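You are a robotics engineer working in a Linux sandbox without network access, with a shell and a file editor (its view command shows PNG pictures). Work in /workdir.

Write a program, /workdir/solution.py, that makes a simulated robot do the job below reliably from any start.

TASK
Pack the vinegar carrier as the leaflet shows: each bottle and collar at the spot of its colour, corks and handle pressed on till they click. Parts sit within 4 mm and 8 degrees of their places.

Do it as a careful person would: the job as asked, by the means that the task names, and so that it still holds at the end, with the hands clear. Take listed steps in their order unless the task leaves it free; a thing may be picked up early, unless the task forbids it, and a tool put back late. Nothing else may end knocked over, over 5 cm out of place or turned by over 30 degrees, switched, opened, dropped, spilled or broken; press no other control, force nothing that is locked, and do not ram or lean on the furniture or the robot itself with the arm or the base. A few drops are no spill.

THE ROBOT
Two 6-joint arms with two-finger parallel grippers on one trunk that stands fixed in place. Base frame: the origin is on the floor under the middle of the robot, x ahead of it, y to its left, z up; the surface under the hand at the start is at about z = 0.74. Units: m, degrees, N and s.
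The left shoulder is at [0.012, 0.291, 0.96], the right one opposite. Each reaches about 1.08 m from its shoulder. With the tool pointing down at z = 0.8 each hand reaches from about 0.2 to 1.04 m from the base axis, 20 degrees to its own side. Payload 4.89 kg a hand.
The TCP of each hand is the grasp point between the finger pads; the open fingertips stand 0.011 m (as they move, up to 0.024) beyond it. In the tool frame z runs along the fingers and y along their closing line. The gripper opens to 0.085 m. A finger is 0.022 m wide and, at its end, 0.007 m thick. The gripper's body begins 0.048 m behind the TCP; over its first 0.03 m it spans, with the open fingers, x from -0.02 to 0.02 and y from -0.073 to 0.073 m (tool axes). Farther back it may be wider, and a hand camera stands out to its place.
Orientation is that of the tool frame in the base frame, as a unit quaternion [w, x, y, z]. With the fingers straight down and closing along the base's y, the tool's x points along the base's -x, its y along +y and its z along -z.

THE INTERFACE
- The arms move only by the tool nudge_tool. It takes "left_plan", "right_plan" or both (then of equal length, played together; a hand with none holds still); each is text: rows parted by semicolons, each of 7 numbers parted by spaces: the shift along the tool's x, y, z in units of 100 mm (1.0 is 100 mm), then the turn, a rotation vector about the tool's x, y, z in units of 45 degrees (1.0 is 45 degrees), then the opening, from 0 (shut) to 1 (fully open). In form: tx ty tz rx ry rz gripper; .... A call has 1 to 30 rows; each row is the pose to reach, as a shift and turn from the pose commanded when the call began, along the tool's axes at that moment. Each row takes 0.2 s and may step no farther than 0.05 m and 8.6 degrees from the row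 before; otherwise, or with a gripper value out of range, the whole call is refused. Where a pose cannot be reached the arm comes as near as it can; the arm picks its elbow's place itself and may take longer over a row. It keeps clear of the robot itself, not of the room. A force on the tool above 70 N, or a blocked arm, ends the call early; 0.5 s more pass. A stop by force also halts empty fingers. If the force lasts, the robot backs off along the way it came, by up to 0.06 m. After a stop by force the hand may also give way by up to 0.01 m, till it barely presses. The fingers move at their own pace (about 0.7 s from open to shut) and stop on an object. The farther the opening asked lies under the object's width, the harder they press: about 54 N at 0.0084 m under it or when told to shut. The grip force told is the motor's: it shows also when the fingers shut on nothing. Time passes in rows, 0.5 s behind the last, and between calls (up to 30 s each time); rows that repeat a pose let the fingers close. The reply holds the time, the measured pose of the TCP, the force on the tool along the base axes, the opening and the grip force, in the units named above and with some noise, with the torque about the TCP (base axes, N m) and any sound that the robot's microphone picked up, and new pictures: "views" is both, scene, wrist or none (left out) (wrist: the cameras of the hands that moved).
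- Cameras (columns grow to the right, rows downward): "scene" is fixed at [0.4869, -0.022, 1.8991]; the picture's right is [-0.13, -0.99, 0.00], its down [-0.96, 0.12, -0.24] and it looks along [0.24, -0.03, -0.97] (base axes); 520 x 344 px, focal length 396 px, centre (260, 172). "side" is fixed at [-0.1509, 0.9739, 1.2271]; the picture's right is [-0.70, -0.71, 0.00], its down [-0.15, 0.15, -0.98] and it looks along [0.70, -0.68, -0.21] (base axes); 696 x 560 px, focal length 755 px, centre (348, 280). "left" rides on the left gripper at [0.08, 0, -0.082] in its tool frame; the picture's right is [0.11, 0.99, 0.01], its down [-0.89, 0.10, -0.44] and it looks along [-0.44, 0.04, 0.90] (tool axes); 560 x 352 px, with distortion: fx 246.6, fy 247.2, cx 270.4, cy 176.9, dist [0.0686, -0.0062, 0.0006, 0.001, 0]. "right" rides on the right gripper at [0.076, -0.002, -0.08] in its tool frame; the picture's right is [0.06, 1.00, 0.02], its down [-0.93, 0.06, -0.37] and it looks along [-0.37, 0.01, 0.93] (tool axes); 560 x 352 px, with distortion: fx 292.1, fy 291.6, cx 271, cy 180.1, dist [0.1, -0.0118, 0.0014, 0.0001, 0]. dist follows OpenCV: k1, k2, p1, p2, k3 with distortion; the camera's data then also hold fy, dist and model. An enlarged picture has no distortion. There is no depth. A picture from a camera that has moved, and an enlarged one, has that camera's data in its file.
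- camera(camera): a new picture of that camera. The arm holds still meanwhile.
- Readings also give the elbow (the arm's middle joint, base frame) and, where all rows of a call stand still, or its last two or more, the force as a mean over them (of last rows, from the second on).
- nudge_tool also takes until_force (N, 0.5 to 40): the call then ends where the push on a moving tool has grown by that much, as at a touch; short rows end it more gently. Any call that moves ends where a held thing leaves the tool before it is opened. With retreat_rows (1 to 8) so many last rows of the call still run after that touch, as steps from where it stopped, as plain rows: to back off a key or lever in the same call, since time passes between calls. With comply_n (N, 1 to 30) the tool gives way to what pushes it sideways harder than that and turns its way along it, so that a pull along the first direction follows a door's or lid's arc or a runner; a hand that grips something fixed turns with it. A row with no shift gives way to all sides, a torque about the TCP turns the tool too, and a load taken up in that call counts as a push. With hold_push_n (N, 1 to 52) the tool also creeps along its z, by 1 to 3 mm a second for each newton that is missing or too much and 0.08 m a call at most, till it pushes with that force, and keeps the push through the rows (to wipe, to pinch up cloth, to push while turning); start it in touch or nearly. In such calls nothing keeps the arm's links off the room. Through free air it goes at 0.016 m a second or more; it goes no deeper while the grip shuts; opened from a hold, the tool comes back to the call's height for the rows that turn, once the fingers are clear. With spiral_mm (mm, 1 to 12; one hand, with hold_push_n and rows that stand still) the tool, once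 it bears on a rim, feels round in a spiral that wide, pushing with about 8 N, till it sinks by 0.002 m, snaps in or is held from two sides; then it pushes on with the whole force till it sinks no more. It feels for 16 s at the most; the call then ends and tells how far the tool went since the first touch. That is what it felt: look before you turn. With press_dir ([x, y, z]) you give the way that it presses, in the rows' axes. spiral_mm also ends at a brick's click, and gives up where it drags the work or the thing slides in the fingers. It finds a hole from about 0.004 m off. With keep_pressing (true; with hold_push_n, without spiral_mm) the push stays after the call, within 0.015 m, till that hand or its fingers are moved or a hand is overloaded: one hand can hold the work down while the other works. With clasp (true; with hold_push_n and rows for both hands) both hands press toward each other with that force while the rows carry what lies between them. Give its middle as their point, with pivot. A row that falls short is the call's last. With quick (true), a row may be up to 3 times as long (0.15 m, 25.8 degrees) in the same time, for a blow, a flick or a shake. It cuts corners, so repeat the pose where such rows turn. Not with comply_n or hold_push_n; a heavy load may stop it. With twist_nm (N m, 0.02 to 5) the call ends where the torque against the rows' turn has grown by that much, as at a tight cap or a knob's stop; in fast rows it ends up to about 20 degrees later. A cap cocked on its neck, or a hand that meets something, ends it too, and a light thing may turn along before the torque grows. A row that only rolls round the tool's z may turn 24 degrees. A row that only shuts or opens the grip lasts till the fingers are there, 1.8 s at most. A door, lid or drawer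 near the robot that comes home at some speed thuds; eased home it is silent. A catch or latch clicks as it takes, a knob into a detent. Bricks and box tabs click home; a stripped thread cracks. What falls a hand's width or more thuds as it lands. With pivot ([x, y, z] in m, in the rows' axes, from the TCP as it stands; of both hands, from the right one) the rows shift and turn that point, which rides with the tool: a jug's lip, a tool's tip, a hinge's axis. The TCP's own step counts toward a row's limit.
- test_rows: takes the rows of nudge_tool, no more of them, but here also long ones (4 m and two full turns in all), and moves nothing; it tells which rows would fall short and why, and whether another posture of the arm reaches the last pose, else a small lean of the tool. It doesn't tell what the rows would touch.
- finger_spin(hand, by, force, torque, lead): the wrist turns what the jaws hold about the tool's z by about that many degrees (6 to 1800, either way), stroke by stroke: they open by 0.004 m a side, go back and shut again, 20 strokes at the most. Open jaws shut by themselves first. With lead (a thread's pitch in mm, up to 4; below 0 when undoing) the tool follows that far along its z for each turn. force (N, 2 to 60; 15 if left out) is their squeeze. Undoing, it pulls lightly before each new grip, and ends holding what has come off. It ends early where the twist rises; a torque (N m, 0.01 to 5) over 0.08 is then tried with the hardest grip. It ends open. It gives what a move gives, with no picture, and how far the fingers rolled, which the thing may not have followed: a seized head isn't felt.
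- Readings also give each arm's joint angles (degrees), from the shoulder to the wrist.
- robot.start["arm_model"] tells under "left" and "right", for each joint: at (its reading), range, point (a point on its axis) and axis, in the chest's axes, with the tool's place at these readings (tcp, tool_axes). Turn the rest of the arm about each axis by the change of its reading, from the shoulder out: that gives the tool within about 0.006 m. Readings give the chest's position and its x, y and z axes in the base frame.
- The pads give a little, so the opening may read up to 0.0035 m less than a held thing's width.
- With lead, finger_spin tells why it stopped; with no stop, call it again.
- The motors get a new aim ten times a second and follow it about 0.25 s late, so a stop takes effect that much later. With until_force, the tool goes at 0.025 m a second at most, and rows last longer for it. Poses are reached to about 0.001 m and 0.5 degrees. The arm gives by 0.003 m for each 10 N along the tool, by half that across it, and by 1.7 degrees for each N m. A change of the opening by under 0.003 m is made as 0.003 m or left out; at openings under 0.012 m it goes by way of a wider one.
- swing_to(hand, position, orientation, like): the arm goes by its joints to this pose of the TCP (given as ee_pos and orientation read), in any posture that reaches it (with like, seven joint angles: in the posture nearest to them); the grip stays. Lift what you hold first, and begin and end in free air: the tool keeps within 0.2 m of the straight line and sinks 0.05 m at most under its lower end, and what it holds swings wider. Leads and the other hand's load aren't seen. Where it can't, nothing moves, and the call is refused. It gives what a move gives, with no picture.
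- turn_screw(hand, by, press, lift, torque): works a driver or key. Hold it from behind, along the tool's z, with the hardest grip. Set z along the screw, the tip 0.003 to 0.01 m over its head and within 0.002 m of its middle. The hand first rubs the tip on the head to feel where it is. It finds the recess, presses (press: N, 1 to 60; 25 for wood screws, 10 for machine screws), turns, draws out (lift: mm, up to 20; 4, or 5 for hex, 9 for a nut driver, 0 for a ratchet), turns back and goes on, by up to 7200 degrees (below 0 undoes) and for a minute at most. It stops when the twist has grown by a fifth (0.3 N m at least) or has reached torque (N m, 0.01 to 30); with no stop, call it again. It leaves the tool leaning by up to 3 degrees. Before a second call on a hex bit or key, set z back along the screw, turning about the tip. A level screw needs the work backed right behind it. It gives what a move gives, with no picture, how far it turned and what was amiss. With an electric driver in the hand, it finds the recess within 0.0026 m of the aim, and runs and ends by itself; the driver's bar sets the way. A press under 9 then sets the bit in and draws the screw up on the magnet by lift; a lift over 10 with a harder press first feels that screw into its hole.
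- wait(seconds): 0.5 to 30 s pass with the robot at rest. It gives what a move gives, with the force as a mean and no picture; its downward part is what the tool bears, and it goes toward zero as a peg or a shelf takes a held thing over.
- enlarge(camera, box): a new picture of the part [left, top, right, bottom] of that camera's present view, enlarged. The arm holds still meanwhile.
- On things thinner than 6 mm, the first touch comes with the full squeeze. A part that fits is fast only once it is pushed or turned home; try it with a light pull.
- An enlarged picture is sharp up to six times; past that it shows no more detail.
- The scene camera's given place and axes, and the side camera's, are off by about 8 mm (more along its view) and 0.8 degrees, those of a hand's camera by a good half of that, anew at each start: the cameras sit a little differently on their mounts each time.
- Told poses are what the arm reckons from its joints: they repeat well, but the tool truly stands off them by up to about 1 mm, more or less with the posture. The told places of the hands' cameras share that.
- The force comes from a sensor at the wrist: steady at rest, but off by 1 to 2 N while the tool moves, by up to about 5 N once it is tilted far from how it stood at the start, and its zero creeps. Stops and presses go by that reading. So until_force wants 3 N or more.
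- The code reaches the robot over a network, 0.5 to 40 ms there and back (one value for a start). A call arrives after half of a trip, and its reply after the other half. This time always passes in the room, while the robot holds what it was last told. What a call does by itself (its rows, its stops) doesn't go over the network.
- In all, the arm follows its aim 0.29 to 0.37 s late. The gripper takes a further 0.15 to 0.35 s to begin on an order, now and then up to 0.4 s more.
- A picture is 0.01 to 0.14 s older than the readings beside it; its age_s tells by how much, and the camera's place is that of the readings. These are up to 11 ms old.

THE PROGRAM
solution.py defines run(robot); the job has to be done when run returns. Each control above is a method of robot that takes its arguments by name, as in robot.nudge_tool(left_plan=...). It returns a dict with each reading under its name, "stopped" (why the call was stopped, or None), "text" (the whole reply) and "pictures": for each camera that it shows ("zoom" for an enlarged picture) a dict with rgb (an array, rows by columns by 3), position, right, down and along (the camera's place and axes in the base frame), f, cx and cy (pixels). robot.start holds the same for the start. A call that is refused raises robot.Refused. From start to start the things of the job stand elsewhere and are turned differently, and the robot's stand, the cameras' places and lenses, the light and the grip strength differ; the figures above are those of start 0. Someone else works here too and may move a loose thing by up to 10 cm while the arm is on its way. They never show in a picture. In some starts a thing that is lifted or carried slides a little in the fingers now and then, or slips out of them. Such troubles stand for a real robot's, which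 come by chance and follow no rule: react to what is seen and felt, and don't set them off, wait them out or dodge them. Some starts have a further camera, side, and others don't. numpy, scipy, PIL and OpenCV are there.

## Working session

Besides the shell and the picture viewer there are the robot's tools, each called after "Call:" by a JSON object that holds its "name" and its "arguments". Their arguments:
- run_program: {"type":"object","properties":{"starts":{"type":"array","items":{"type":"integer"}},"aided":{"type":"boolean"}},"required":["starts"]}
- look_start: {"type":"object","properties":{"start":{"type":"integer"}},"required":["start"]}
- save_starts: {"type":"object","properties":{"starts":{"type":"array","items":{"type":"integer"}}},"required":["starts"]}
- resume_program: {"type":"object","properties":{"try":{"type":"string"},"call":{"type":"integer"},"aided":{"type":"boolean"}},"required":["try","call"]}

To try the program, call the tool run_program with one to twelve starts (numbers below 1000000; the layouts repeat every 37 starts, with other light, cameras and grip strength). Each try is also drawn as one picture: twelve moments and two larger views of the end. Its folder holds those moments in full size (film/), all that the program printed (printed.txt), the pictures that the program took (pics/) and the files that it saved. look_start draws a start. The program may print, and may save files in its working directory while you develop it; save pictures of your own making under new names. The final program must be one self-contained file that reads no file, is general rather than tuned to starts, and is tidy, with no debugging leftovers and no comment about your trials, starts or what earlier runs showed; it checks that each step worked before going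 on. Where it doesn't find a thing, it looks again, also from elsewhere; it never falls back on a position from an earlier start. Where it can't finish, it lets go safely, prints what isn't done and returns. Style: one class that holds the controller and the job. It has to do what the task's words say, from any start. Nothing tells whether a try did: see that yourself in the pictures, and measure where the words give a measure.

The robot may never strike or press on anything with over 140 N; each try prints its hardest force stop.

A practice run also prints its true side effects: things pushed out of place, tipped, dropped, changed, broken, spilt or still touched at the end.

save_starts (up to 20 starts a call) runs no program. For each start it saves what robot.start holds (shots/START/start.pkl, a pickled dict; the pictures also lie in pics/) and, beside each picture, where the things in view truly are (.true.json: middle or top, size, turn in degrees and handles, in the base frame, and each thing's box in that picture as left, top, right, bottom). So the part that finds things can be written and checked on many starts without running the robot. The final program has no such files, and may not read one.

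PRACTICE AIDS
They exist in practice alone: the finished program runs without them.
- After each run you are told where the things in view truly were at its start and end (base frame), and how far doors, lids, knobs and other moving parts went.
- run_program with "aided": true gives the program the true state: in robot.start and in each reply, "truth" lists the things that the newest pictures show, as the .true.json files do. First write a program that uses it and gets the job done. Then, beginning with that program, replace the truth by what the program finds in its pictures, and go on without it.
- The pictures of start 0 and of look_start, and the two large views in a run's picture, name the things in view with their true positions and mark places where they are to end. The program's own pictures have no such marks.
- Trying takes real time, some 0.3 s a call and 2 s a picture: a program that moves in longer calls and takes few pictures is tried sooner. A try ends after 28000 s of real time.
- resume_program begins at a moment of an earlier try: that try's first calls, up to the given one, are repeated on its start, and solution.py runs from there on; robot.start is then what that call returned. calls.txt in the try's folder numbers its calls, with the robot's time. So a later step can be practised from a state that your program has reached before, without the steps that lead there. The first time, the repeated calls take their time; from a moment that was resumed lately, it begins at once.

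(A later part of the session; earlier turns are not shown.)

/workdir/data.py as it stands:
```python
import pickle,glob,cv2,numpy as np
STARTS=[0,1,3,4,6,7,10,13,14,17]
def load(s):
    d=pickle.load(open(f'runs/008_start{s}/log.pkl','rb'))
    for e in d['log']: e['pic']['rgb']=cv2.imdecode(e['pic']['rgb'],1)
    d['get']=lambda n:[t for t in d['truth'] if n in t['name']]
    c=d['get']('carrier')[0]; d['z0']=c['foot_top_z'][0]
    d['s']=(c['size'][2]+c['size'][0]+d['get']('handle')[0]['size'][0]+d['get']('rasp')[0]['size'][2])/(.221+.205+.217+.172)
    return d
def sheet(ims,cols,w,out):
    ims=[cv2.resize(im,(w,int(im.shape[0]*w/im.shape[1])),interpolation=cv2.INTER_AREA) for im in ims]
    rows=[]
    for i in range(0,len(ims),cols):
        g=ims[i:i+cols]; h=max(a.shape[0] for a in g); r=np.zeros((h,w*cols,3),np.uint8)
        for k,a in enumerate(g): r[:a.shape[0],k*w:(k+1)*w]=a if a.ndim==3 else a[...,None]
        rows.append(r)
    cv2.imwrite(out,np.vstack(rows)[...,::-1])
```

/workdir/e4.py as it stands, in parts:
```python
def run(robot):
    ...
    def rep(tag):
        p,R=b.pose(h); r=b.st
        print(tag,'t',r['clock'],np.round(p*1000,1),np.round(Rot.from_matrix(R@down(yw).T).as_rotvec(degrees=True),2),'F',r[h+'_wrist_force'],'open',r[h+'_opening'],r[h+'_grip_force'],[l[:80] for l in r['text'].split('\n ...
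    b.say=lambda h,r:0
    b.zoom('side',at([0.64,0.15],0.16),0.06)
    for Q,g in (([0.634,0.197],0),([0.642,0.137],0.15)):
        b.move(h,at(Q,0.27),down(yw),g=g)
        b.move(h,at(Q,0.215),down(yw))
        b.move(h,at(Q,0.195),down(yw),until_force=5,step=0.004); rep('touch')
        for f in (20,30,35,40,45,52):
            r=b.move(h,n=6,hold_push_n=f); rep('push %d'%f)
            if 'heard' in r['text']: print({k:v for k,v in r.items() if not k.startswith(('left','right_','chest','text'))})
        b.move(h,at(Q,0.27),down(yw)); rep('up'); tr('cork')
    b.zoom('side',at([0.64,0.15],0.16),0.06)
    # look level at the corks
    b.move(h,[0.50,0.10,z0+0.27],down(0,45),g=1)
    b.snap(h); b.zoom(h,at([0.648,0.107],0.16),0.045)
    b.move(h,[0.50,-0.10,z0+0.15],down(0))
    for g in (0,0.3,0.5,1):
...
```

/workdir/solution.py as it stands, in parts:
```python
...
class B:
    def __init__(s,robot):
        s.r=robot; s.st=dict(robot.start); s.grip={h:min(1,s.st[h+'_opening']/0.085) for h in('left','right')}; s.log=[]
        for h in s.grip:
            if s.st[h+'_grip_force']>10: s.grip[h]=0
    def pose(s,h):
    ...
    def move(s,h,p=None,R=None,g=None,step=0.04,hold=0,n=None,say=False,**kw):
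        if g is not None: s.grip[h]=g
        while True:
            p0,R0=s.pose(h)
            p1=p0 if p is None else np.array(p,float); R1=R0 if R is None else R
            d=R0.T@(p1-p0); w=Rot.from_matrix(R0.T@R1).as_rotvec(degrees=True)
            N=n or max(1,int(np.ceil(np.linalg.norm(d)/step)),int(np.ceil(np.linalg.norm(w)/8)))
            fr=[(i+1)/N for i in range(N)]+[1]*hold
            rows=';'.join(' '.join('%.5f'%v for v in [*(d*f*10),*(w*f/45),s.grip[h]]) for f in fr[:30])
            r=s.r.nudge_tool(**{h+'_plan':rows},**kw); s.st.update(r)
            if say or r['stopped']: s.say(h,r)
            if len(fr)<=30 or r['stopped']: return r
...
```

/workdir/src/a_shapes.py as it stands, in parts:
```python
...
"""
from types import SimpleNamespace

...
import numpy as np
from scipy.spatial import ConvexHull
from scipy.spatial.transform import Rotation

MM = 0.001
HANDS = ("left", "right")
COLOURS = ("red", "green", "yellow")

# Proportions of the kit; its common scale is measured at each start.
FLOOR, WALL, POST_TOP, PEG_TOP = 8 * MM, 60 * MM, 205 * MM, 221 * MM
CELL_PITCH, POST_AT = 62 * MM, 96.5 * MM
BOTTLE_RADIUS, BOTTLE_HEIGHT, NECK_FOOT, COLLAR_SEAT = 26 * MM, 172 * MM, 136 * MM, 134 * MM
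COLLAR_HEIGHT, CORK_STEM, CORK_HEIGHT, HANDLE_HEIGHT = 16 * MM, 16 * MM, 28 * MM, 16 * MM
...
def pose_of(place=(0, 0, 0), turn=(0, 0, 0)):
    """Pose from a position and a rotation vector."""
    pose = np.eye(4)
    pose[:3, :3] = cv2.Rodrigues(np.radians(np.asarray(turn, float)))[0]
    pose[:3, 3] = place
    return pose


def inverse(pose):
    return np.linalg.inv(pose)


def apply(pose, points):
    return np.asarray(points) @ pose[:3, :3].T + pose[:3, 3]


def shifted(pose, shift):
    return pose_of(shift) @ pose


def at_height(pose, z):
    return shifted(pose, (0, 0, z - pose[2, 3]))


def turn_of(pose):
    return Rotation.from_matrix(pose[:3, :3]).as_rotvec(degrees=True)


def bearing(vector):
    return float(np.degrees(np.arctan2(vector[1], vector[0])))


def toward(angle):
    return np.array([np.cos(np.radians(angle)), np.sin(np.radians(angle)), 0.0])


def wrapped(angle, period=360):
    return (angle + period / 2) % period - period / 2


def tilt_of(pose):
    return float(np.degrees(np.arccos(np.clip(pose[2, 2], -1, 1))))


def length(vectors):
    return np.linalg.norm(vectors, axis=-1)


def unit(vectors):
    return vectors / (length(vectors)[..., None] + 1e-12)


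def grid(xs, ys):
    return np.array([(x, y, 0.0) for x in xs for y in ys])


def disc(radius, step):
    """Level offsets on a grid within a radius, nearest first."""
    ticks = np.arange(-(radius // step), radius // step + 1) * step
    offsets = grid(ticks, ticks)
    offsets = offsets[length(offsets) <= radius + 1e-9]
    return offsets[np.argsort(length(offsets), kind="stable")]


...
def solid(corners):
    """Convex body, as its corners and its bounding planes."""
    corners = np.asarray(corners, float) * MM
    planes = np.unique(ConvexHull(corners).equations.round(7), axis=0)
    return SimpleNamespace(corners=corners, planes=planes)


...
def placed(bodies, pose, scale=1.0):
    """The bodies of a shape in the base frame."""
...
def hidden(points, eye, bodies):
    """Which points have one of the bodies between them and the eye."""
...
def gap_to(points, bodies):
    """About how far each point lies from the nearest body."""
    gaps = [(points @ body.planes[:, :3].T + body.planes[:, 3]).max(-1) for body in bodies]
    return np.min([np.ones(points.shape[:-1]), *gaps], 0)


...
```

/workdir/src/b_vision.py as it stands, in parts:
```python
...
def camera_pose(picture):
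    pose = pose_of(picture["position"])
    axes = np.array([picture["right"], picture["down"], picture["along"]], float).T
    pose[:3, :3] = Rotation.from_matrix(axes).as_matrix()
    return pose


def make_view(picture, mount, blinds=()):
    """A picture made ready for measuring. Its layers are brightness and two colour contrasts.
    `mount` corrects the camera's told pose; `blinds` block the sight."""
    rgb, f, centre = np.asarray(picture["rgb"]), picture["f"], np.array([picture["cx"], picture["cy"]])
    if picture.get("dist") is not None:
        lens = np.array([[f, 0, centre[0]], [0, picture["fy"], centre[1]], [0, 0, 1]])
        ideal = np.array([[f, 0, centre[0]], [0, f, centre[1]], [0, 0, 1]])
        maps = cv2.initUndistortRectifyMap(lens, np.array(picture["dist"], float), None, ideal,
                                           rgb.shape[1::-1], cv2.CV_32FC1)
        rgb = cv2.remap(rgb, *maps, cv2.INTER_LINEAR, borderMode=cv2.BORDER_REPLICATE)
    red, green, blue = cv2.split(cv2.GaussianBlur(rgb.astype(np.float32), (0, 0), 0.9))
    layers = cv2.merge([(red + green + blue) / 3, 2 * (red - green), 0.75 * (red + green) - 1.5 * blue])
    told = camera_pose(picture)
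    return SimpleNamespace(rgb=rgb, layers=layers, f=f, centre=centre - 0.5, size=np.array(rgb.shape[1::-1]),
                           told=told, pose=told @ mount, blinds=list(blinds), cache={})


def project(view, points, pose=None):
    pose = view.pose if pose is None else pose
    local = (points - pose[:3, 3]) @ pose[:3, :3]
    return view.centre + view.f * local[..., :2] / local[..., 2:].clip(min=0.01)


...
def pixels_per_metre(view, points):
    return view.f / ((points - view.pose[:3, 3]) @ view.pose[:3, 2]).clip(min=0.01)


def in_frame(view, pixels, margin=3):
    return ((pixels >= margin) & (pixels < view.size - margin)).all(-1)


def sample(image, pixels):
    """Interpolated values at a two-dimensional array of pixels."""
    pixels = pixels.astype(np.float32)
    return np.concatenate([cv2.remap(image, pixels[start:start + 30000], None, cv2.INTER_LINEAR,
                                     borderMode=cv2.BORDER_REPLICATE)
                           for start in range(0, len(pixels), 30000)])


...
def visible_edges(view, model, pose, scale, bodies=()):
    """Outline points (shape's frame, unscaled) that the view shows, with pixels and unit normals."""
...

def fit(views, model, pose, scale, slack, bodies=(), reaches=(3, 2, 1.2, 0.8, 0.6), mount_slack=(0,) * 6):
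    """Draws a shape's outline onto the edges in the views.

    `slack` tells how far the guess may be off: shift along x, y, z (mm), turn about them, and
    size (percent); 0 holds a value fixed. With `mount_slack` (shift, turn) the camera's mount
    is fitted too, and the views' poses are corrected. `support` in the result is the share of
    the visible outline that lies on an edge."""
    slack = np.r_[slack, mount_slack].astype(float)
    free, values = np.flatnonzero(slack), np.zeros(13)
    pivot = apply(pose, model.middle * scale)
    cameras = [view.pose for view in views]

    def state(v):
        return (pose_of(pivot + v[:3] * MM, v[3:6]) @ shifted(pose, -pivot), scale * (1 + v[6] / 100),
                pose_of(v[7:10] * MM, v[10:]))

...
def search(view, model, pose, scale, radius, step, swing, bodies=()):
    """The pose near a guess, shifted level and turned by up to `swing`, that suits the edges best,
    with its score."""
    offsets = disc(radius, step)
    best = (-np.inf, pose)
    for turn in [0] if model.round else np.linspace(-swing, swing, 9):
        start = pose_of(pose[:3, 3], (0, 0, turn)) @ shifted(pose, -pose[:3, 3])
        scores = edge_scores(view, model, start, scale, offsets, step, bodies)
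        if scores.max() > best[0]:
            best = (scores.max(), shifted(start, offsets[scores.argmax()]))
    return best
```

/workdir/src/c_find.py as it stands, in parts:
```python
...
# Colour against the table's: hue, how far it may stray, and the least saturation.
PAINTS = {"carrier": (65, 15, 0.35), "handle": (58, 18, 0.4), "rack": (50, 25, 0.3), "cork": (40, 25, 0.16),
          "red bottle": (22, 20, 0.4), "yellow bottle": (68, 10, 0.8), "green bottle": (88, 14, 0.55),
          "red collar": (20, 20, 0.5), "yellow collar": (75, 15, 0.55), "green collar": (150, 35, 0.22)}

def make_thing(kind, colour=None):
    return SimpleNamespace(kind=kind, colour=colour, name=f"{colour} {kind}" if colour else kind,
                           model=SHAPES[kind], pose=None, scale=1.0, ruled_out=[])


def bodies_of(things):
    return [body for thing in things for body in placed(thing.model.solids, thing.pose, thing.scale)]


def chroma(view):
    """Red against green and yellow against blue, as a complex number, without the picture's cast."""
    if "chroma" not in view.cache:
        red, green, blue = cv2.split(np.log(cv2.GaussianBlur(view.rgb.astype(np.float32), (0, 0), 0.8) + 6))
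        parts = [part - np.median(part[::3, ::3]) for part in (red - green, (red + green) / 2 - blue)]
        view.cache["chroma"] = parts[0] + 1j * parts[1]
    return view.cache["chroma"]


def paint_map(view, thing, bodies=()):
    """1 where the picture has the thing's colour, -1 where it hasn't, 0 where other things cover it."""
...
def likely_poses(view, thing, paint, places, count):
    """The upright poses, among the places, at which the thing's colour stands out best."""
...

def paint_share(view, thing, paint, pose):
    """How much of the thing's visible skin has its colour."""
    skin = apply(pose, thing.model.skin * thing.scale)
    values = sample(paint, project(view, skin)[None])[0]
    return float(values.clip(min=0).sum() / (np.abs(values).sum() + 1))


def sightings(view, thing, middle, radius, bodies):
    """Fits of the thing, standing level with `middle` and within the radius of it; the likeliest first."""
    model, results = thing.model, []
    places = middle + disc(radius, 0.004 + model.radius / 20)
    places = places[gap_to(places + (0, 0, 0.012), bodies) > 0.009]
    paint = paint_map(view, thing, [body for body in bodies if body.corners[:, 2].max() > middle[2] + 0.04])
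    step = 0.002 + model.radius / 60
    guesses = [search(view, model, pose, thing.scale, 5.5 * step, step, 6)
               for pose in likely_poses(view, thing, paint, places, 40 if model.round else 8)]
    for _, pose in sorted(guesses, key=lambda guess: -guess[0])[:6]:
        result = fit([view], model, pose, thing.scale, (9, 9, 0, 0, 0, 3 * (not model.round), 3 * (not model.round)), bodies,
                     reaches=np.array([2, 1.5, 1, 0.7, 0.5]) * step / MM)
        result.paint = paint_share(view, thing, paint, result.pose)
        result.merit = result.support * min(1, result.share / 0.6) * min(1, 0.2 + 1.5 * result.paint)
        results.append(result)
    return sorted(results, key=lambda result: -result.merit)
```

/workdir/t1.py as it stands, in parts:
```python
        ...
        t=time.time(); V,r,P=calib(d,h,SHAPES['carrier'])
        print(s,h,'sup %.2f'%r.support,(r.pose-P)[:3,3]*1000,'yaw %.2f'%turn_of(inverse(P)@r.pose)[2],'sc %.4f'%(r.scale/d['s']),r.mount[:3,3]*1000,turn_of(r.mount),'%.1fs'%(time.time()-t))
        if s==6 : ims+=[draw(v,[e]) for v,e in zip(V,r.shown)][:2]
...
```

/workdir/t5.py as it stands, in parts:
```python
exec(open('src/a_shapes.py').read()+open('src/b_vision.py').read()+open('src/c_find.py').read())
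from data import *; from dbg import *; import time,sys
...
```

View /workdir/v/a.png

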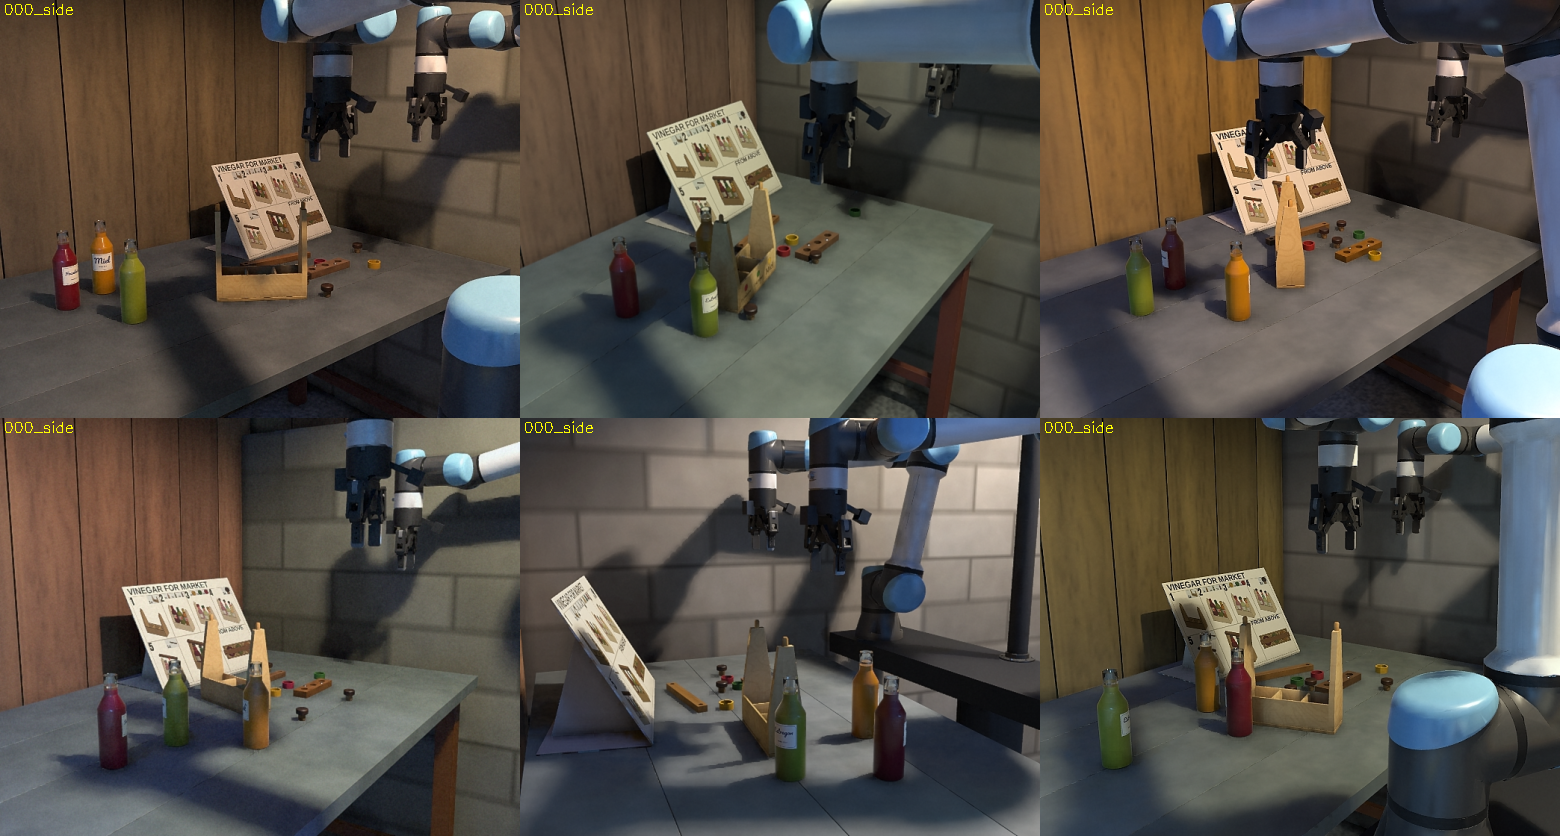

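```bash
cd /workdir && cat e5.py | head -60; grep -h -o "STOP: [^N].*" runs/00[2-7]*/printed.txt | sed 's/[0-9.]\+/#/g' | sort | uniq -c | sort -rn | head; grep -h -o "heard[^|]*" runs/00[2-7]*/printed.txt | sort | uniq -c; python3 -c "
from data import *
ims=[]
for s in (1,6,14):
  d=load(s); ims+=[e['pic']['rgb'] for e in d['log'] if e['tag']=='carrier'][0:5:4]
sheet(ims,3,520,'v/a.png')"
```

```text
def run(robot):
    import cv2
    b=B(robot); b.say=lambda h,r:print('STOP',r['stopped'])
    b.move('left',[0.33,0.50,1.12],down(0)); b.move('right',[0.30,-0.42,1.12],down(0))
    b.snap('scene',tag='scene')
    T={}
    for t in robot.start['truth']+b.log[-1]['truth']: T[(t['name'],tuple(t['centre']))]=t
    T=list(T.values())
    for x in (0,160,320):
        for y in (0,106,212):
            b.snap('scene',[x,y,x+200,y+132],'tile')
    get=lambda n:[t for t in T if n in t['name']]
    c=get('carrier')[0]; C=np.array(c['centre']); z0=c['foot_top_z'][0]
    base={'left':np.array([0.06,0.42]),'right':np.array([0.06,-0.42])}
    def view(h,P,z,yaw,lean,back,rad,tag):
        P=np.array(P); d=P[:2]-base[h]; a=np.degrees(np.arctan2(d[1],d[0]))+yaw
        q=P[:2]-back*np.array([np.cos(np.radians(a)),np.sin(np.radians(a))])
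        lim=np.hypot(np.sqrt(0.80**2-(z0+z+0.242-0.96)**2)+0.1,0.13)-(0.0 if abs(yaw)<70 else 0.005*lean)
        e=q-base[h]; q=base[h]+e*min(1,lim/np.linalg.norm(e))
        b.move(h,[*q,z0+z],down(a,lean))
        b.zoom(h,P,rad,tag)
    for h in ('left','right'):
        for yaw,lean,back in ((0,20,0.10),(80,0,0.02),(-80,0,0.02),(0,-10,-0.04)):
            view(h,[C[0],C[1],z0+0.06],0.31,yaw,lean,back,0.16,'carrier')
        b.snap(h,tag='wide')
        if h=='left':
            for n in ('rasp','tarr','honey'):
                P=get(n)[0]['centre']
                for yaw in (-60,60):
                    view(h,[P[0],P[1],z0+0.12],0.29,yaw,0,0.02,0.07,n)
            b.move('left',[0.33,0.50,1.12],down(0))
        else:
            for t in get('collar')+get('cork')+get('handle'):
                view(h,t['centre'],0.29,0,0,0.0,0.13 if 'handle' in t['name'] else 0.06,t['name'])
    for e in b.log:
        e['pic']['rgb']=cv2.imencode('.png',e['pic']['rgb'])[1]
    st={k:v for k,v in robot.start.items() if k!='pictures'}
    st['pictures']={k:{a:v for a,v in p.items() if a!='rgb'} for k,p in robot.start['pictures'].items()}
    pickle.dump(dict(log=b.log,start=st,truth=T),open('log.pkl','wb'))
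     11 STOP: stopped in row # (right hand): the force on the tool changed by as much as was asked; the commanded pose now lies on the row's line, as far along as the tool got
      4 STOP: stopped in row # (left hand): the force on the tool changed by as much as was asked; the commanded pose now lies on the row's line, as far along as the tool got
      1 heard': 'snap', 'truth': [{'name': 'bottle carrier', 'centre': [0.642, 0.137, 0.841], 'size': [0.195, 0.064, 0.21], 'yaw': -81.0, 'tilt': 0, 'foot_top_z': [0.736, 0.946]}, {'name': 'raspberry vinegar bottle', 'centre': [0.634, 0.198, 0.826], 'size': [0.049, 0.049, 0.163], 'yaw': -37.0, 'tilt': 0, 'foot_top_z': [0.744, 0.907]}, {'name': 'red neck collar', 'centre': [0.634, 0.198, 0.879], 'size': [0.031, 0.031, 0.015], 'yaw': -76.0, 'tilt': 1, 'foot_top_z': [0.871, 0.887]}, {'name': 'tarragon vinegar bottle', 'centre': [0.643, 0.137, 0.826], 'size': [0.049, 0.049, 0.163], 'yaw': 94.0, 'tilt': 0, 'foot_top_z': [0.744, 0.907]}, {'name': 'green neck collar', 'centre': [0.696, -0.17, 0.744], 'size': [0.031, 0.031, 0.015], 'yaw': 117.0, 'tilt': 0, 'foot_top_z': [0.737, 0.752]}, {'name': 'honey vinegar bottle', 'centre': [0.652, 0.077, 0.826], 'size': [0.049, 0.049, 0.163], 'yaw': -34.0, 'tilt': 0, 'foot_top_z': [0.744, 0.907]}, {'name': 'yellow neck collar', 'centre': [0.652, 0.078, 0.879], 'size': [0.031, 0.031, 0.015], 'yaw': 15.0, 'tilt': 2, 'foot_top_z': [0.871, 0.887]}, {'name': 'cork stopper', 'centre': [0.634, 0.198, 0.905], 'size': [0.028, 0.028, 0.027], 'yaw': 162.0, 'tilt': 0, 'foot_top_z': [0.892, 0.919]}, {'name': 'cork stopper', 'centre': [0.642, 0.137, 0.907], 'size': [0.028, 0.028, 0.027], 'yaw': 8.0, 'tilt': 0, 'foot_top_z': [0.894, 0.92]}, {'name': 'cork stopper', 'centre': [0.855, -0.135, 0.75], 'size': [0.028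, 0.028, 0.027], 'yaw': 164.0, 'tilt': 0, 'foot_top_z': [0.737, 0.763]}, {'name': 'oak handle', 'centre': [0.77, -0.131, 0.744], 'size': [0.206, 0.023, 0.015], 'yaw': -102.0, 'tilt': 0, 'foot_top_z': [0.737, 0.752]}], 'pictures': {}}
      1 heard': 'snap', 'truth': [{'name': 'bottle carrier', 'centre': [0.642, 0.137, 0.841], 'size': [0.195, 0.064, 0.21], 'yaw': -81.0, 'tilt': 0, 'foot_top_z': [0.736, 0.946]}, {'name': 'raspberry vinegar bottle', 'centre': [0.634, 0.198, 0.826], 'size': [0.049, 0.049, 0.163], 'yaw': -37.0, 'tilt': 0, 'foot_top_z': [0.744, 0.907]}, {'name': 'red neck collar', 'centre': [0.634, 0.198, 0.879], 'size': [0.031, 0.031, 0.015], 'yaw': -77.0, 'tilt': 1, 'foot_top_z': [0.871, 0.887]}, {'name': 'tarragon vinegar bottle', 'centre': [0.644, 0.138, 0.826], 'size': [0.049, 0.049, 0.163], 'yaw': 94.0, 'tilt': 0, 'foot_top_z': [0.744, 0.907]}, {'name': 'green neck collar', 'centre': [0.696, -0.17, 0.744], 'size': [0.031, 0.031, 0.015], 'yaw': 117.0, 'tilt': 0, 'foot_top_z': [0.737, 0.752]}, {'name': 'honey vinegar bottle', 'centre': [0.652, 0.077, 0.826], 'size': [0.049, 0.049, 0.163], 'yaw': -34.0, 'tilt': 0, 'foot_top_z': [0.744, 0.907]}, {'name': 'yellow neck collar', 'centre': [0.652, 0.078, 0.879], 'size': [0.031, 0.031, 0.015], 'yaw': 15.0, 'tilt': 2, 'foot_top_z': [0.871, 0.887]}, {'name': 'cork stopper', 'centre': [0.634, 0.198, 0.906], 'size': [0.028, 0.028, 0.027], 'yaw': 161.0, 'tilt': 0, 'foot_top_z': [0.892, 0.919]}, {'name': 'cork stopper', 'centre': [0.644, 0.138, 0.905], 'size': [0.028, 0.028, 0.027], 'yaw': 7.0, 'tilt': 0, 'foot_top_z': [0.892, 0.919]}, {'name': 'cork stopper', 'centre': [0.855, -0.135, 0.75], 'size': [0.028, 0.028, 0.027], 'yaw': 164.0, 'tilt': 0, 'foot_top_z': [0.737, 0.763]}, {'name': 'oak handle', 'centre': [0.77, -0.131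, 0.744], 'size': [0.206, 0.023, 0.015], 'yaw': -102.0, 'tilt': 0, 'foot_top_z': [0.737, 0.752]}], 'pictures': {}}
      1 heard: crack STOP: None
      3 heard: snap']
```

View /workdir/v/a.png

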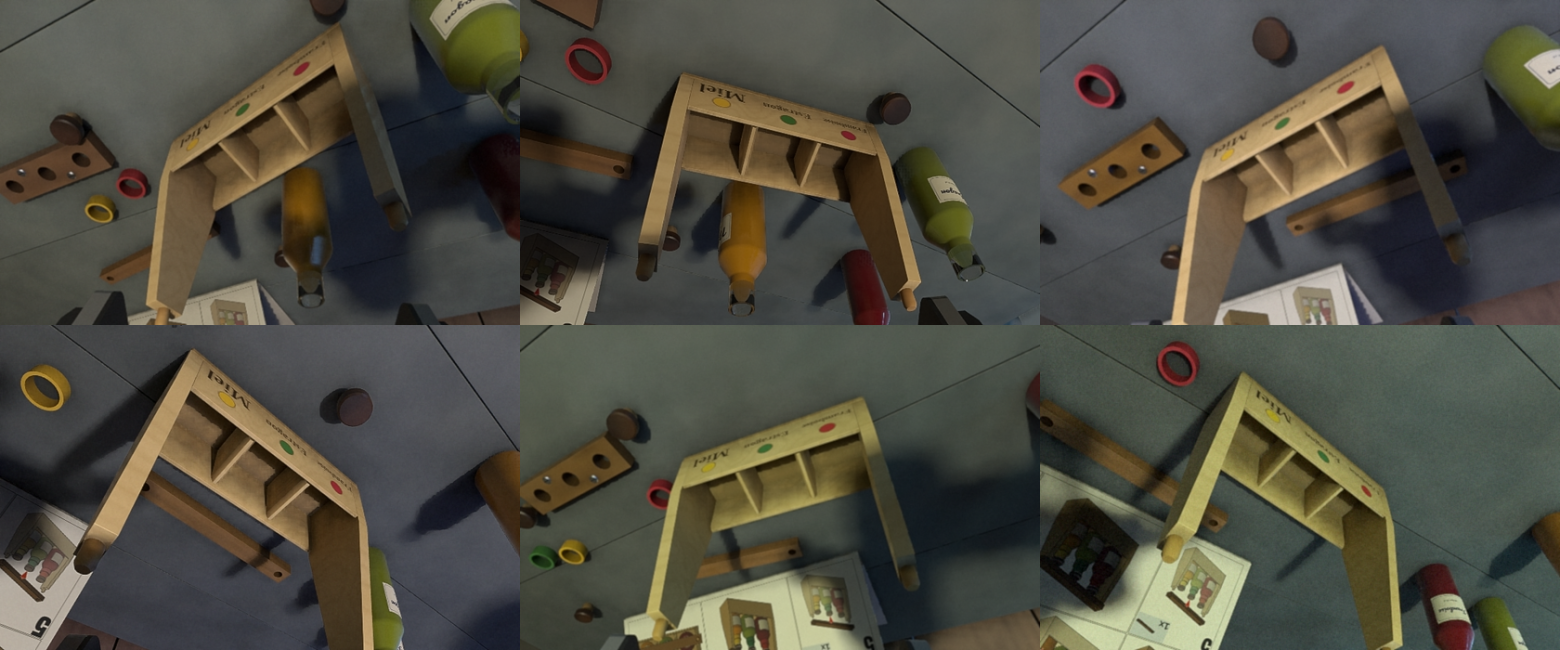

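```bash
cd /workdir && python3 - <<'E'
s=open('src/a_shapes.py').read()
s=s.replace('''def turn_of(pose):''','''def turned_in_place(pose, turn):
    return pose_of(pose[:3, 3], turn) @ shifted(pose, -pose[:3, 3])


def turn_of(pose):''')
s=s.replace('''def unit(vectors):''','''def apart(a, b):
    """Level distance between two poses."""
    return length(a[:2, 3] - b[:2, 3])


def unit(vectors):''')
s=s.replace('HANDS = ("left", "right")\n','')
s=s.replace("60 * MM, 205 * MM","61 * MM, 204.5 * MM")
open('src/a_shapes.py','w').write(s)
s=open('src/b_vision.py').read()
s=s.replace("start = pose_of(pose[:3, 3], (0, 0, turn)) @ shifted(pose, -pose[:3, 3])","start = turned_in_place(pose, (0, 0, turn))")
s=s.replace('''def make_view(picture, mount, blinds=()):
    """A picture made ready for measuring. Its layers are brightness and two colour contrasts.
    `mount` corrects the camera's told pose; `blinds` block the sight."""''','''def make_view(picture, mount=np.eye(4), bias=(0, 0, 0), blinds=()):
    """A picture made ready for measuring. Its layers are brightness and two colour contrasts.
    `mount` and `bias` correct the camera's told pose; `blinds` block the sight."""''')
s=s.replace('''    told = camera_pose(picture)
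''','').replace("told=told, pose=told @ mount,","pose=shifted(camera_pose(picture), bias) @ mount,")
s=s.replace('''def fit(views, model, pose, scale, slack, bodies=(), reaches=(3, 2, 1.2, 0.8, 0.6), mount_slack=(0,) * 6):''','''def fit(views, model, pose, scale, slack, bodies=(), reaches=(3, 2, 1.2, 0.8, 0.6), axes=np.eye(3),
        mount_slack=(0,) * 6):''')
s=s.replace("shift along x, y, z (mm), turn about them, and","shift along the axes (mm), turn about them, and")
s=s.replace('''        return (pose_of(pivot + v[:3] * MM, v[3:6]) @ shifted(pose, -pivot), scale * (1 + v[6] / 100),
                pose_of(v[7:10] * MM, v[10:]))''','''        return (pose_of(pivot + axes @ v[:3] * MM, axes @ v[3:6]) @ shifted(pose, -pivot),
                scale * (1 + v[6] / 100), pose_of(v[7:10] * MM, v[10:]))''')
open('src/b_vision.py','w').write(s)
s=open('src/c_find.py').read()
s=s.replace('"cork": (40, 25, 0.16)','"cork": (32, 32, 0.16)').replace('"yellow bottle": (68, 10, 0.8), "green bottle": (88, 14, 0.55)','"yellow bottle": (74, 20, 0.55), "green bottle": (82, 20, 0.55)')
s=s.replace("pose=None, scale=1.0, ruled_out=[])","pose=None, scale=1.0, hue=0.0, known=False, seated=False, done=False)")
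a=s.index('def paint_share')
s=s[:a]+'''def sightings(view, thing, middle, radius, bodies):
    """Fits of the thing, standing level with `middle` and within the radius of it, the likeliest first.
    Each has a `merit` for its outline and colour, and the `hue` that was seen."""
    model, results = thing.model, []

    def free(places):
        return gap_to(places + (0, 0, 0.012), bodies) > 0.007

    places = middle + disc(radius, 0.004 + model.radius / 20)
    paint = paint_map(view, thing, [body for body in bodies if body.corners[:, 2].max() > middle[2] + 0.04])
    step = 0.002 + model.radius / 60
    guesses = [search(view, model, pose, thing.scale, 5.5 * step, step, 6)
               for pose in likely_poses(view, thing, paint, places[free(places)], 40 if model.round else 8)]
    guesses = sorted((guess for guess in guesses if free(guess[1][:3, 3])), key=lambda guess: -guess[0])
    for _, pose in guesses[:6]:
        slack = (9, 9, 0, 0, 0, 0, 0) if model.round else (9, 9, 0, 0, 0, 3, 3)
        result = fit([view], model, pose, thing.scale, slack, bodies, np.array([2, 1.5, 1, 0.7, 0.5]) * step / MM)
        skin = project(view, apply(result.pose, model.skin * result.scale))[None]
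        painted = sample(paint, skin)[0]
        share = painted.clip(min=0).sum() / (np.abs(painted).sum() + 1)
        result.hue = bearing(painted.clip(min=0) @ sample(chroma(view), skin)[0])
        result.merit = result.support * min(1, result.share / 0.6) * min(1, 0.2 + 1.5 * share)
        results.append(result)
    results.sort(key=lambda result: -result.merit)
    return [result for index, result in enumerate(results)
            if all(apart(result.pose, better.pose) > 0.008 for better in results[:index])]


def spot_votes(view, carrier, bodies):
    """For each long wall in view, how clearly it shows each order of the coloured spots."""
    hues = {"red": 0, "green": 175, "yellow": 80}
    patch = disc(3 * MM, MM)[:, (0, 2, 1)]
    eye, votes = view.pose[:3, 3], {}
    for side in (-1, 1):
        spots = np.array([(cell * CELL_PITCH, side * 34.5 * MM, 43 * MM) for cell in (-1, 0, 1)])
        points = [apply(carrier.pose, (spots[:, None] + patch + (beside, 0, 0)) * carrier.scale)
                  for beside in (0, -16 * MM, 16 * MM)]
        pixels = [project(view, patches) for patches in points]
        if side * unit(eye - points[0][1, 0]) @ carrier.pose[:3, 1] > 0.15:
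            shown = in_frame(view, pixels[0][:, 0]) & ~hidden(points[0][:, 0], eye, [*view.blinds, *bodies])
            spot, before, after = (np.median(sample(chroma(view), patches), axis=1) for patches in pixels)
            contrast = (spot - (before + after) / 2) * shown[:, None]
            for order in permutations(COLOURS):
                votes[side, order] = sum(min(0.3, seen @ toward(hues[colour])[:2])
                                         for colour, seen in zip(order, contrast))
    return votes
'''
s=s.replace('''as a complex number, without the picture's cast."""''','''without the picture's colour cast."""').replace("parts[0] + 1j * parts[1]","cv2.merge(parts)")
s=s.replace('''        off = np.abs(wrapped(np.angle(chroma(view), deg=True) - hue))
        match = (1 + (stray - off) / 10).clip(0, 1) * (1.5 * np.abs(chroma(view)) / least - 0.5).clip(0, 1)''','''        strengths, hues = cv2.cartToPolar(*cv2.split(chroma(view)), angleInDegrees=True)
        match = (1 + (stray - np.abs(wrapped(hues - hue))) / 10).clip(0, 1) * (1.5 * strengths / least - 0.5).clip(0, 1)''')
open('src/c_find.py','w').write(s)
s=open('src/a_shapes.py').read()
s=s.replace("from types import","from itertools import permutations\nfrom types import").replace("import ConvexHull\n","import ConvexHull, cKDTree\n")
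open('src/a_shapes.py','w').write(s)
E
cat > src/d_arms.py <<'E'


# ---------------------------------------------------------------- the arms

FULL_OPENING = 0.085
UPPER_ARM, FOREARM, WRIST_ASIDE, WRIST_AHEAD, HAND_LENGTH = 0.425, 0.392, 0.134, 0.1, 0.242
TRAVEL = 0.30       # height of the TCP over the table at which the hand clears everything
EASY_REACH = 0.85   # from an arm's foot, with the hand upright at that height


def tool_pose(place, heading):
    """The hand pointing down, with its camera looking toward the heading."""
    return pose_of(place, (0, 0, heading)) @ pose_of(turn=(0, 180, 0))


def heading_of(pose):
    return bearing(pose[:3, 1]) - 90


def leaned(tool, way, angle):
    return turned_in_place(tool, angle * toward(way - 90))


def tip_reach(opening):
    """How far the fingertips stand beyond the TCP."""
    return np.interp(opening, (0.026, 0.047, 0.066, 0.085), (0.0235, 0.021, 0.017, 0.0105))


def told_pose(reply, name):
    pose = pose_of(reply[f"{name}_ee_pos"])
    pose[:3, :3] = Rotation.from_quat(np.roll(reply[f"{name}_orientation"], -1)).as_matrix()
    return pose


def arm_for(hand, tool):
    """The arm's posture for a pose of the TCP: where its joints are, and if it gets there."""
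    wrist = apply(tool, (0, 0, -HAND_LENGTH))
    out = wrist - hand.foot
    swing = bearing(out) + hand.side * np.degrees(np.arcsin(min(1, WRIST_ASIDE / length(out[:2]))))
    across = toward(swing + 90)
    ahead = unit(np.cross(tool[:3, 2], across))
    knuckle = wrist - WRIST_AHEAD * ahead
    end = knuckle + hand.side * WRIST_ASIDE * across
    stretch, line = length(end - hand.foot), unit(end - hand.foot)
    along = min(UPPER_ARM, (stretch ** 2 + UPPER_ARM ** 2 - FOREARM ** 2) / (2 * stretch))
    elbow = hand.foot + along * line + np.sqrt(UPPER_ARM ** 2 - along ** 2) * np.cross(line, across)
    twist = bearing((-ahead @ tool[:3, 0], -ahead @ tool[:3, 1]))
    return SimpleNamespace(joints=(wrist, knuckle, end, elbow), swing=swing, twist=twist,
                           spare=UPPER_ARM + FOREARM - 0.008 - stretch)


def reaches(hand, tool):
    arm = arm_for(hand, tool)
    return arm.spare > 0 and abs(arm.twist) < 165


def within_reach(hand, tool):
    """The pose, leaned outward as little as it takes for the arm to get there."""
    way = bearing(tool[:3, 3] - hand.foot)
    for _ in range(25):
        if arm_for(hand, tool).spare > 0:
            break
        tool = leaned(tool, way, 1.5)
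    return tool


def between(start, end, pace, spin=0.0):
    """Poses from one to the other, in steps that a row may take; `spin` tells which way round."""
    shift = end[:3, 3] - start[:3, 3]
    rest = turn_of(end @ inverse(turned_in_place(start, (0, 0, spin))))
    count = max(1, int(np.ceil(max(length(shift) / pace, (abs(spin) + length(rest)) / 8) - 0.02)))
    return [shifted(turned_in_place(turned_in_place(start, (0, 0, part * spin)), part * rest), part * shift)
            for part in np.arange(1, count + 1) / count]


def rows_to(hand, start, end, pace):
    """A straight way for the TCP on which the wrist stays within its range."""
    before, after = arm_for(hand, start), arm_for(hand, end)
    rows = [start]
    for pose in between(start, end, pace, after.swing + after.twist - before.swing - before.twist):
        rows += between(rows[-1], within_reach(hand, pose), 0.048)
    return rows[1:]


def finger_bodies(opening):
    half, tip = opening / 2 / MM, tip_reach(opening) / MM
    section = [(half + 0.5, tip), (half + 8, tip), (half + 14, tip - 38), (half + 0.5, tip - 38)]
    return [solid([(x, side * y, z) for x in (-11.5, 11.5) for y, z in section]) for side in (-1, 1)]


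def arm_spheres(hand, tool, opening):
    """Centres and radii of spheres that cover the fingers, hand, camera, wrist and forearm."""
    half, tip = opening / 2 / MM, tip_reach(opening) / MM
    spheres = [(87, 0, -94, 22), (55, 0, -110, 15)] + [(0, 0, z, 41) for z in (-90, -120, -150, -180, -210)]
    for side in (-1, 1):
        spheres += [(x, side * (half + 4), tip - up, 5) for x in (-7, 7) for up in (5, 20)]
        spheres += [(0, side * (half + 9), tip - 40, 13), (0, side * (half + 16), tip - 56, 18),
                    (0, side * (30 + 0.6 * half), -65, 20)]
    spheres = np.array(spheres) * MM
    joints = arm_for(hand, tool).joints
    links = np.vstack([np.linspace(a, b, count) for a, b, count in zip(joints, joints[1:], (3, 4, 9))])
    return np.vstack([apply(tool, spheres[:, :3]), links]), np.r_[spheres[:, 3], np.full(len(links), 0.05)]


def clearance(hand, tool, opening, obstacles):
    """The least gap between the arm and the obstacle points, on the way down to this pose too."""
    centres, radii = arm_spheres(hand, tool, opening)
    dx, dy, dz = (centres[:, None, k] - obstacles[:, k] for k in range(3))
    return float((np.sqrt((dx * dx + dy * dy + dz.clip(min=0) ** 2).min(1, initial=1)) - radii).min())
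E
cat > src/e_job.py <<'E'


# ---------------------------------------------------------------- the job

# Where each kind is gripped: its width there, and the height of the fingertips over its foot.
GRIPS = {"carrier": (12 * MM, 170 * MM), "bottle": (25 * MM, 145 * MM), "collar": (33 * MM, 3.5 * MM),
         "cork": (30 * MM, 13 * MM), "handle": (24 * MM, 3.5 * MM)}
GRIP_ROOM = 0.016   # how much wider than a thing the fingers open


class Packer:
    """Drives the robot and does the job. A step that fails raises RuntimeError and is tried again."""

    def __init__(self, robot):
        self.robot, self.now = robot, robot.start
        self.table = 0.74
        self.scene = self.make_camera("scene")
        self.hands = [self.make_hand("left", 1), self.make_hand("right", -1)]
        self.carrier, self.handle = make_thing("carrier"), make_thing("handle")
        self.bottles, self.collars = ([make_thing(kind, colour) for colour in COLOURS]
                                      for kind in ("bottle", "collar"))
        self.corks = [make_thing("cork") for _ in COLOURS]
        for bottle, collar, cork in zip(self.bottles, self.collars, self.corks):
            bottle.base, collar.base, cork.base = self.carrier, bottle, bottle
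        self.handle.base = self.carrier
        self.parts = [*self.bottles, *self.collars, *self.corks, self.handle]
        self.things = [make_thing("leaflet"), self.carrier, *self.bottles, self.handle, make_thing("rack"),
                       *self.collars, *self.corks]
        self.front = self.order = None
        self.on_table = [told_pose(robot.start, hand.name)[:3, 3] for hand in self.hands]
        self.clicks = 0

    def make_camera(self, name):
        return SimpleNamespace(name=name, lens=make_view(self.robot.start["pictures"][name]),
                               mount=np.eye(4), bias=np.zeros(3))

    def make_hand(self, name, side):
        hand = self.make_camera(name)
        hand.side, hand.foot = side, np.array([0.06, 0.42 * side, 0.96])
        hand.aim, hand.opening = told_pose(self.now, name), FULL_OPENING
        hand.rig = inverse(hand.aim) @ hand.lens.pose
        hand.rest = tool_pose((0.32, 0.04 + 0.46 * side, 1.12), 0)
        hand.held = hand.grip = None
        hand.calibrated = False
        return hand

    # ------------------------------------------------------------ moving

    def tool(self, hand):
        return shifted(told_pose(self.now, hand.name), hand.bias)

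    def play(self, hand, poses, **options):
        """One call of rows. The commanded pose is reckoned along and drawn toward the readings."""
        steps = [inverse(hand.aim) @ pose for pose in poses]
        rows = [[*(step[:3, 3] * 10), *(turn_of(step) / 45), hand.opening / FULL_OPENING] for step in steps]
        plan = "; ".join(" ".join(f"{value:.5f}" for value in row) for row in rows)
        self.now = self.robot.nudge_tool(**{f"{hand.name}_plan": plan}, **options)
        self.clicks += sum(str(self.now.get("heard")).count(sound) for sound in ("snap", "click"))
        aim, told = poses[-1], self.tool(hand)
        if self.now["stopped"] or "hold_push_n" in options:
            aim = at_height(aim, told[2, 3])
        shift, turn = told[:3, 3] - aim[:3, 3], turn_of(told @ inverse(aim))
        gain = 1 if length(shift) > 0.005 or length(turn) > 2 else 0.25
        hand.aim = shifted(turned_in_place(aim, gain * turn), gain * shift)
        return bool(self.now["stopped"])

    def move(self, hand, *goals, pace=0.04, **options):
        """Moves straight through the goals; tells whether it was stopped on the way."""
        poses = []
        for goal in goals:
            poses += rows_to(hand, poses[-1] if poses else hand.aim, goal, pace)
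        while poses:
            far_round = any(length(turn_of(inverse(hand.aim) @ pose)) > 170 for pose in poses[20:30])
            count = 20 if far_round else 30
            if self.play(hand, poses[:count], **options):
                return True
            poses = poses[count:]
        return False

    def go(self, hand, *goals, pace=0.04):
        if self.move(hand, *goals, pace=pace):
            raise RuntimeError(self.now["stopped"])

    def lower(self, hand, z, force, pace=0.004):
        """Goes down to a height or to a touch; tells how far over that height it ends."""
        self.move(hand, at_height(hand.aim, z), pace=pace, until_force=force)
        return self.tool(hand)[2, 3] - z

    def rise(self, hand):
        if hand.aim[2, 3] < self.table + TRAVEL - 0.01:
            self.go(hand, at_height(hand.aim, self.table + TRAVEL))

    def park(self, hand):
        if apart(hand.aim, hand.rest) > 0.02:
            self.rise(hand)
            self.go(hand, hand.rest)

    def hover(self, hand, tool, height=TRAVEL):
        """Brings the hand over a pose, clear of everything, with the other one out of the way."""
        for other in self.hands:
            if other is not hand:
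                self.park(other)
        self.rise(hand)
        self.go(hand, at_height(tool, self.table + height))

    def set_fingers(self, hand, opening):
        """Tells the opening and the grip force that result."""
        hand.opening = float(np.clip(opening, 0, FULL_OPENING))
        self.play(hand, [hand.aim] * 3)
        return self.now[f"{hand.name}_opening"], self.now[f"{hand.name}_grip_force"]

    # ------------------------------------------------------------ what stands where

    def others(self, *things):
        return [other for other in self.things if other.known and not any(other is thing for thing in things)]

    def obstacles(self, *things, above=-1.0):
        """Points on all things but these."""
        points = np.vstack([apply(other.pose, np.vstack([other.model.edges[::2, :3], other.model.skin]) * other.scale)
                            for other in self.others(*things)] + [[(9, 9, 9)]])
        return points[points[:, 2] > self.table + above]

    def room(self, points, *things, above=-1.0):
        """Level distance from each point to the nearest thing but these."""
        return cKDTree(self.obstacles(*things, above=above)[:, :2]).query(points[..., :2])[0]

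    def over_table(self, points):
        """The table is known to lie between the things on it and the places where it was felt."""
        known = np.array(self.on_table + [thing.pose[:3, 3] for thing in self.others()])
        sides = ConvexHull(known[:, :2]).equations
        return (points[..., :2] @ sides[:, :2].T + sides[:, 2]).max(-1) < 0.04

    def put(self, thing, pose):
        """Notes a thing's pose; what sits on it goes along."""
        for part in self.parts:
            if part.seated and part.base is thing:
                self.put(part, pose @ inverse(thing.pose) @ part.pose)
        thing.pose, thing.known = pose, True

    def place_of(self, part):
        """The pose in which a part is to end."""
        if part.kind == "bottle":
            seat = ((self.order.index(part.colour) - 1) * CELL_PITCH, 0, FLOOR)
        else:
            seat = (0, 0, {"collar": COLLAR_SEAT, "cork": BOTTLE_HEIGHT - CORK_STEM, "handle": POST_TOP}[part.kind])
        return pose_of(apply(part.base.pose, np.array(seat) * part.scale), (0, 0, heading_of(self.carrier.pose)))

    # ------------------------------------------------------------ looking

    def look(self, camera, points=None):
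        """A view from the camera, enlarged around the points if there are any."""
        pose, blinds = shifted(camera.lens.pose, camera.bias), []
        if camera is not self.scene:
            pose = self.tool(camera) @ camera.rig @ camera.mount
            blinds = placed(finger_bodies(self.now[f"{camera.name}_opening"]), self.tool(camera))
            if camera.held:
                camera.held.pose = self.tool(camera) @ camera.grip
        if points is None:
            picture = self.robot.camera(camera=camera.name)["pictures"][camera.name]
        else:
            size = camera.lens.size
            pixels = project(camera.lens, points, pose).clip(0, size)
            half = size / 2 * np.clip(((np.ptp(pixels, axis=0) + 16) / size).max(), 0.2, 0.98)
            middle = ((pixels.min(0) + pixels.max(0)) / 2).clip(half, size - half)
            box = [int(round(value)) for value in (*(middle - half), *(middle + half))]
            picture = self.robot.enlarge(camera=camera.name, box=box)["pictures"]["zoom"]
        return make_view(picture, camera.mount, camera.bias, blinds)

    def look_at(self, camera, thing, pose, doubt):
        """An enlarged view of the thing; of a packed bottle, only its neck."""
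        corners = thing.model.corners
        if thing.kind == "bottle" and thing.done:
            corners = corners[corners[:, 2] > 0.1]
        corners = apply(pose, corners * thing.scale)
        return self.look(camera, np.vstack([corners + offset for offset in disc(doubt, doubt)]))

    def measure(self, camera, thing, doubt, guess=None):
        """Finds the thing within `doubt` of where it is thought to be; tells whether it is there."""
        guess = thing.pose if guess is None else guess
        view = self.look_at(camera, thing, guess, doubt)
        bodies = bodies_of(self.others(thing))
        _, pose = search(view, thing.model, guess, thing.scale, doubt, max(MM, doubt / 10), 300 * doubt, bodies)
        slack = (5, 5, 0, 0, 0, 0 if thing.model.round else 3, 0)
        result = fit([view], thing.model, pose, thing.scale, slack, bodies)
        there = result.support > (0.4 if camera is self.scene else 0.5) and result.share > 0.3
        if there:
            self.put(thing, result.pose)
        return there

    def spot(self, camera, view=None):
        """Looks all over one picture for the things whose places aren't known."""
        view = view or self.look(camera)
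        for thing in self.things:
            if thing.known or thing.seated:
                continue
            for guess in sightings(view, thing, np.array([0.8, 0, self.table]), 0.62, bodies_of(self.others()))[:3]:
                if guess.merit > 0.3 and self.confirm(camera, thing, guess):
                    break
        green, yellow = self.bottles[1:]
        if all(bottle.known and not bottle.seated for bottle in (green, yellow)) and green.hue < yellow.hue:
            green.pose, green.hue, yellow.pose, yellow.hue = yellow.pose, yellow.hue, green.pose, green.hue

    def confirm(self, camera, thing, guess):
        pose = guess.pose
        if thing.pose is None and thing.kind in ("leaflet", "rack", "carrier"):
            for other in [thing] + self.parts * (thing is self.carrier):
                other.scale = guess.scale
        elif thing is self.carrier and abs(wrapped(heading_of(pose) - heading_of(thing.pose))) > 90:
            pose = turned_in_place(pose, (0, 0, 180))
        thing.hue = guess.hue
        return self.measure(camera, thing, 0.015, pose)

    def review(self, hand):
        """Checks in one picture that the loose things under the hand still stand where they did."""
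        view = self.look(hand)
        for thing in [self.carrier, *self.parts]:
            if not thing.known or thing.seated or thing is hand.held or apart(thing.pose, hand.aim) > 0.25:
                continue
            bodies = bodies_of(self.others(thing))
            if visible_edges(view, thing.model, thing.pose, thing.scale, bodies).share < 0.7:
                continue
            _, pose = search(view, thing.model, thing.pose, thing.scale, 0.016, 0.002, 2, bodies)
            result = fit([view], thing.model, pose, thing.scale, (5, 5, 0, 0, 0, 0, 0), bodies)
            if result.support < 0.5:
                thing.known = self.measure(hand, thing, 0.02)
            elif apart(result.pose, thing.pose) > 0.004:
                self.put(thing, result.pose)
        if not all(thing.known for thing in [self.carrier, *self.parts]):
            self.spot(hand, view)

    def find(self, thing):
        """Looks for a missing thing: from the scene camera, then from the hands all over the table."""
        if thing.known:
            return
        for hand in self.hands:
            self.park(hand)
        self.spot(self.scene)
        near = next((other.pose[:3, 3] for other in (thing, self.carrier) if other.pose is not None), (0.7, 0, 0))
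        places = sorted(grid((0.55, 0.8), (-0.35, -0.1, 0.15, 0.4)), key=lambda place: length((place - near)[:2]))
        for place, turn in [(near, 0), (near, 120), (near, -120)] + [(place, 0) for place in places]:
            if thing.known:
                return
            hand = self.nearest_hand(place)
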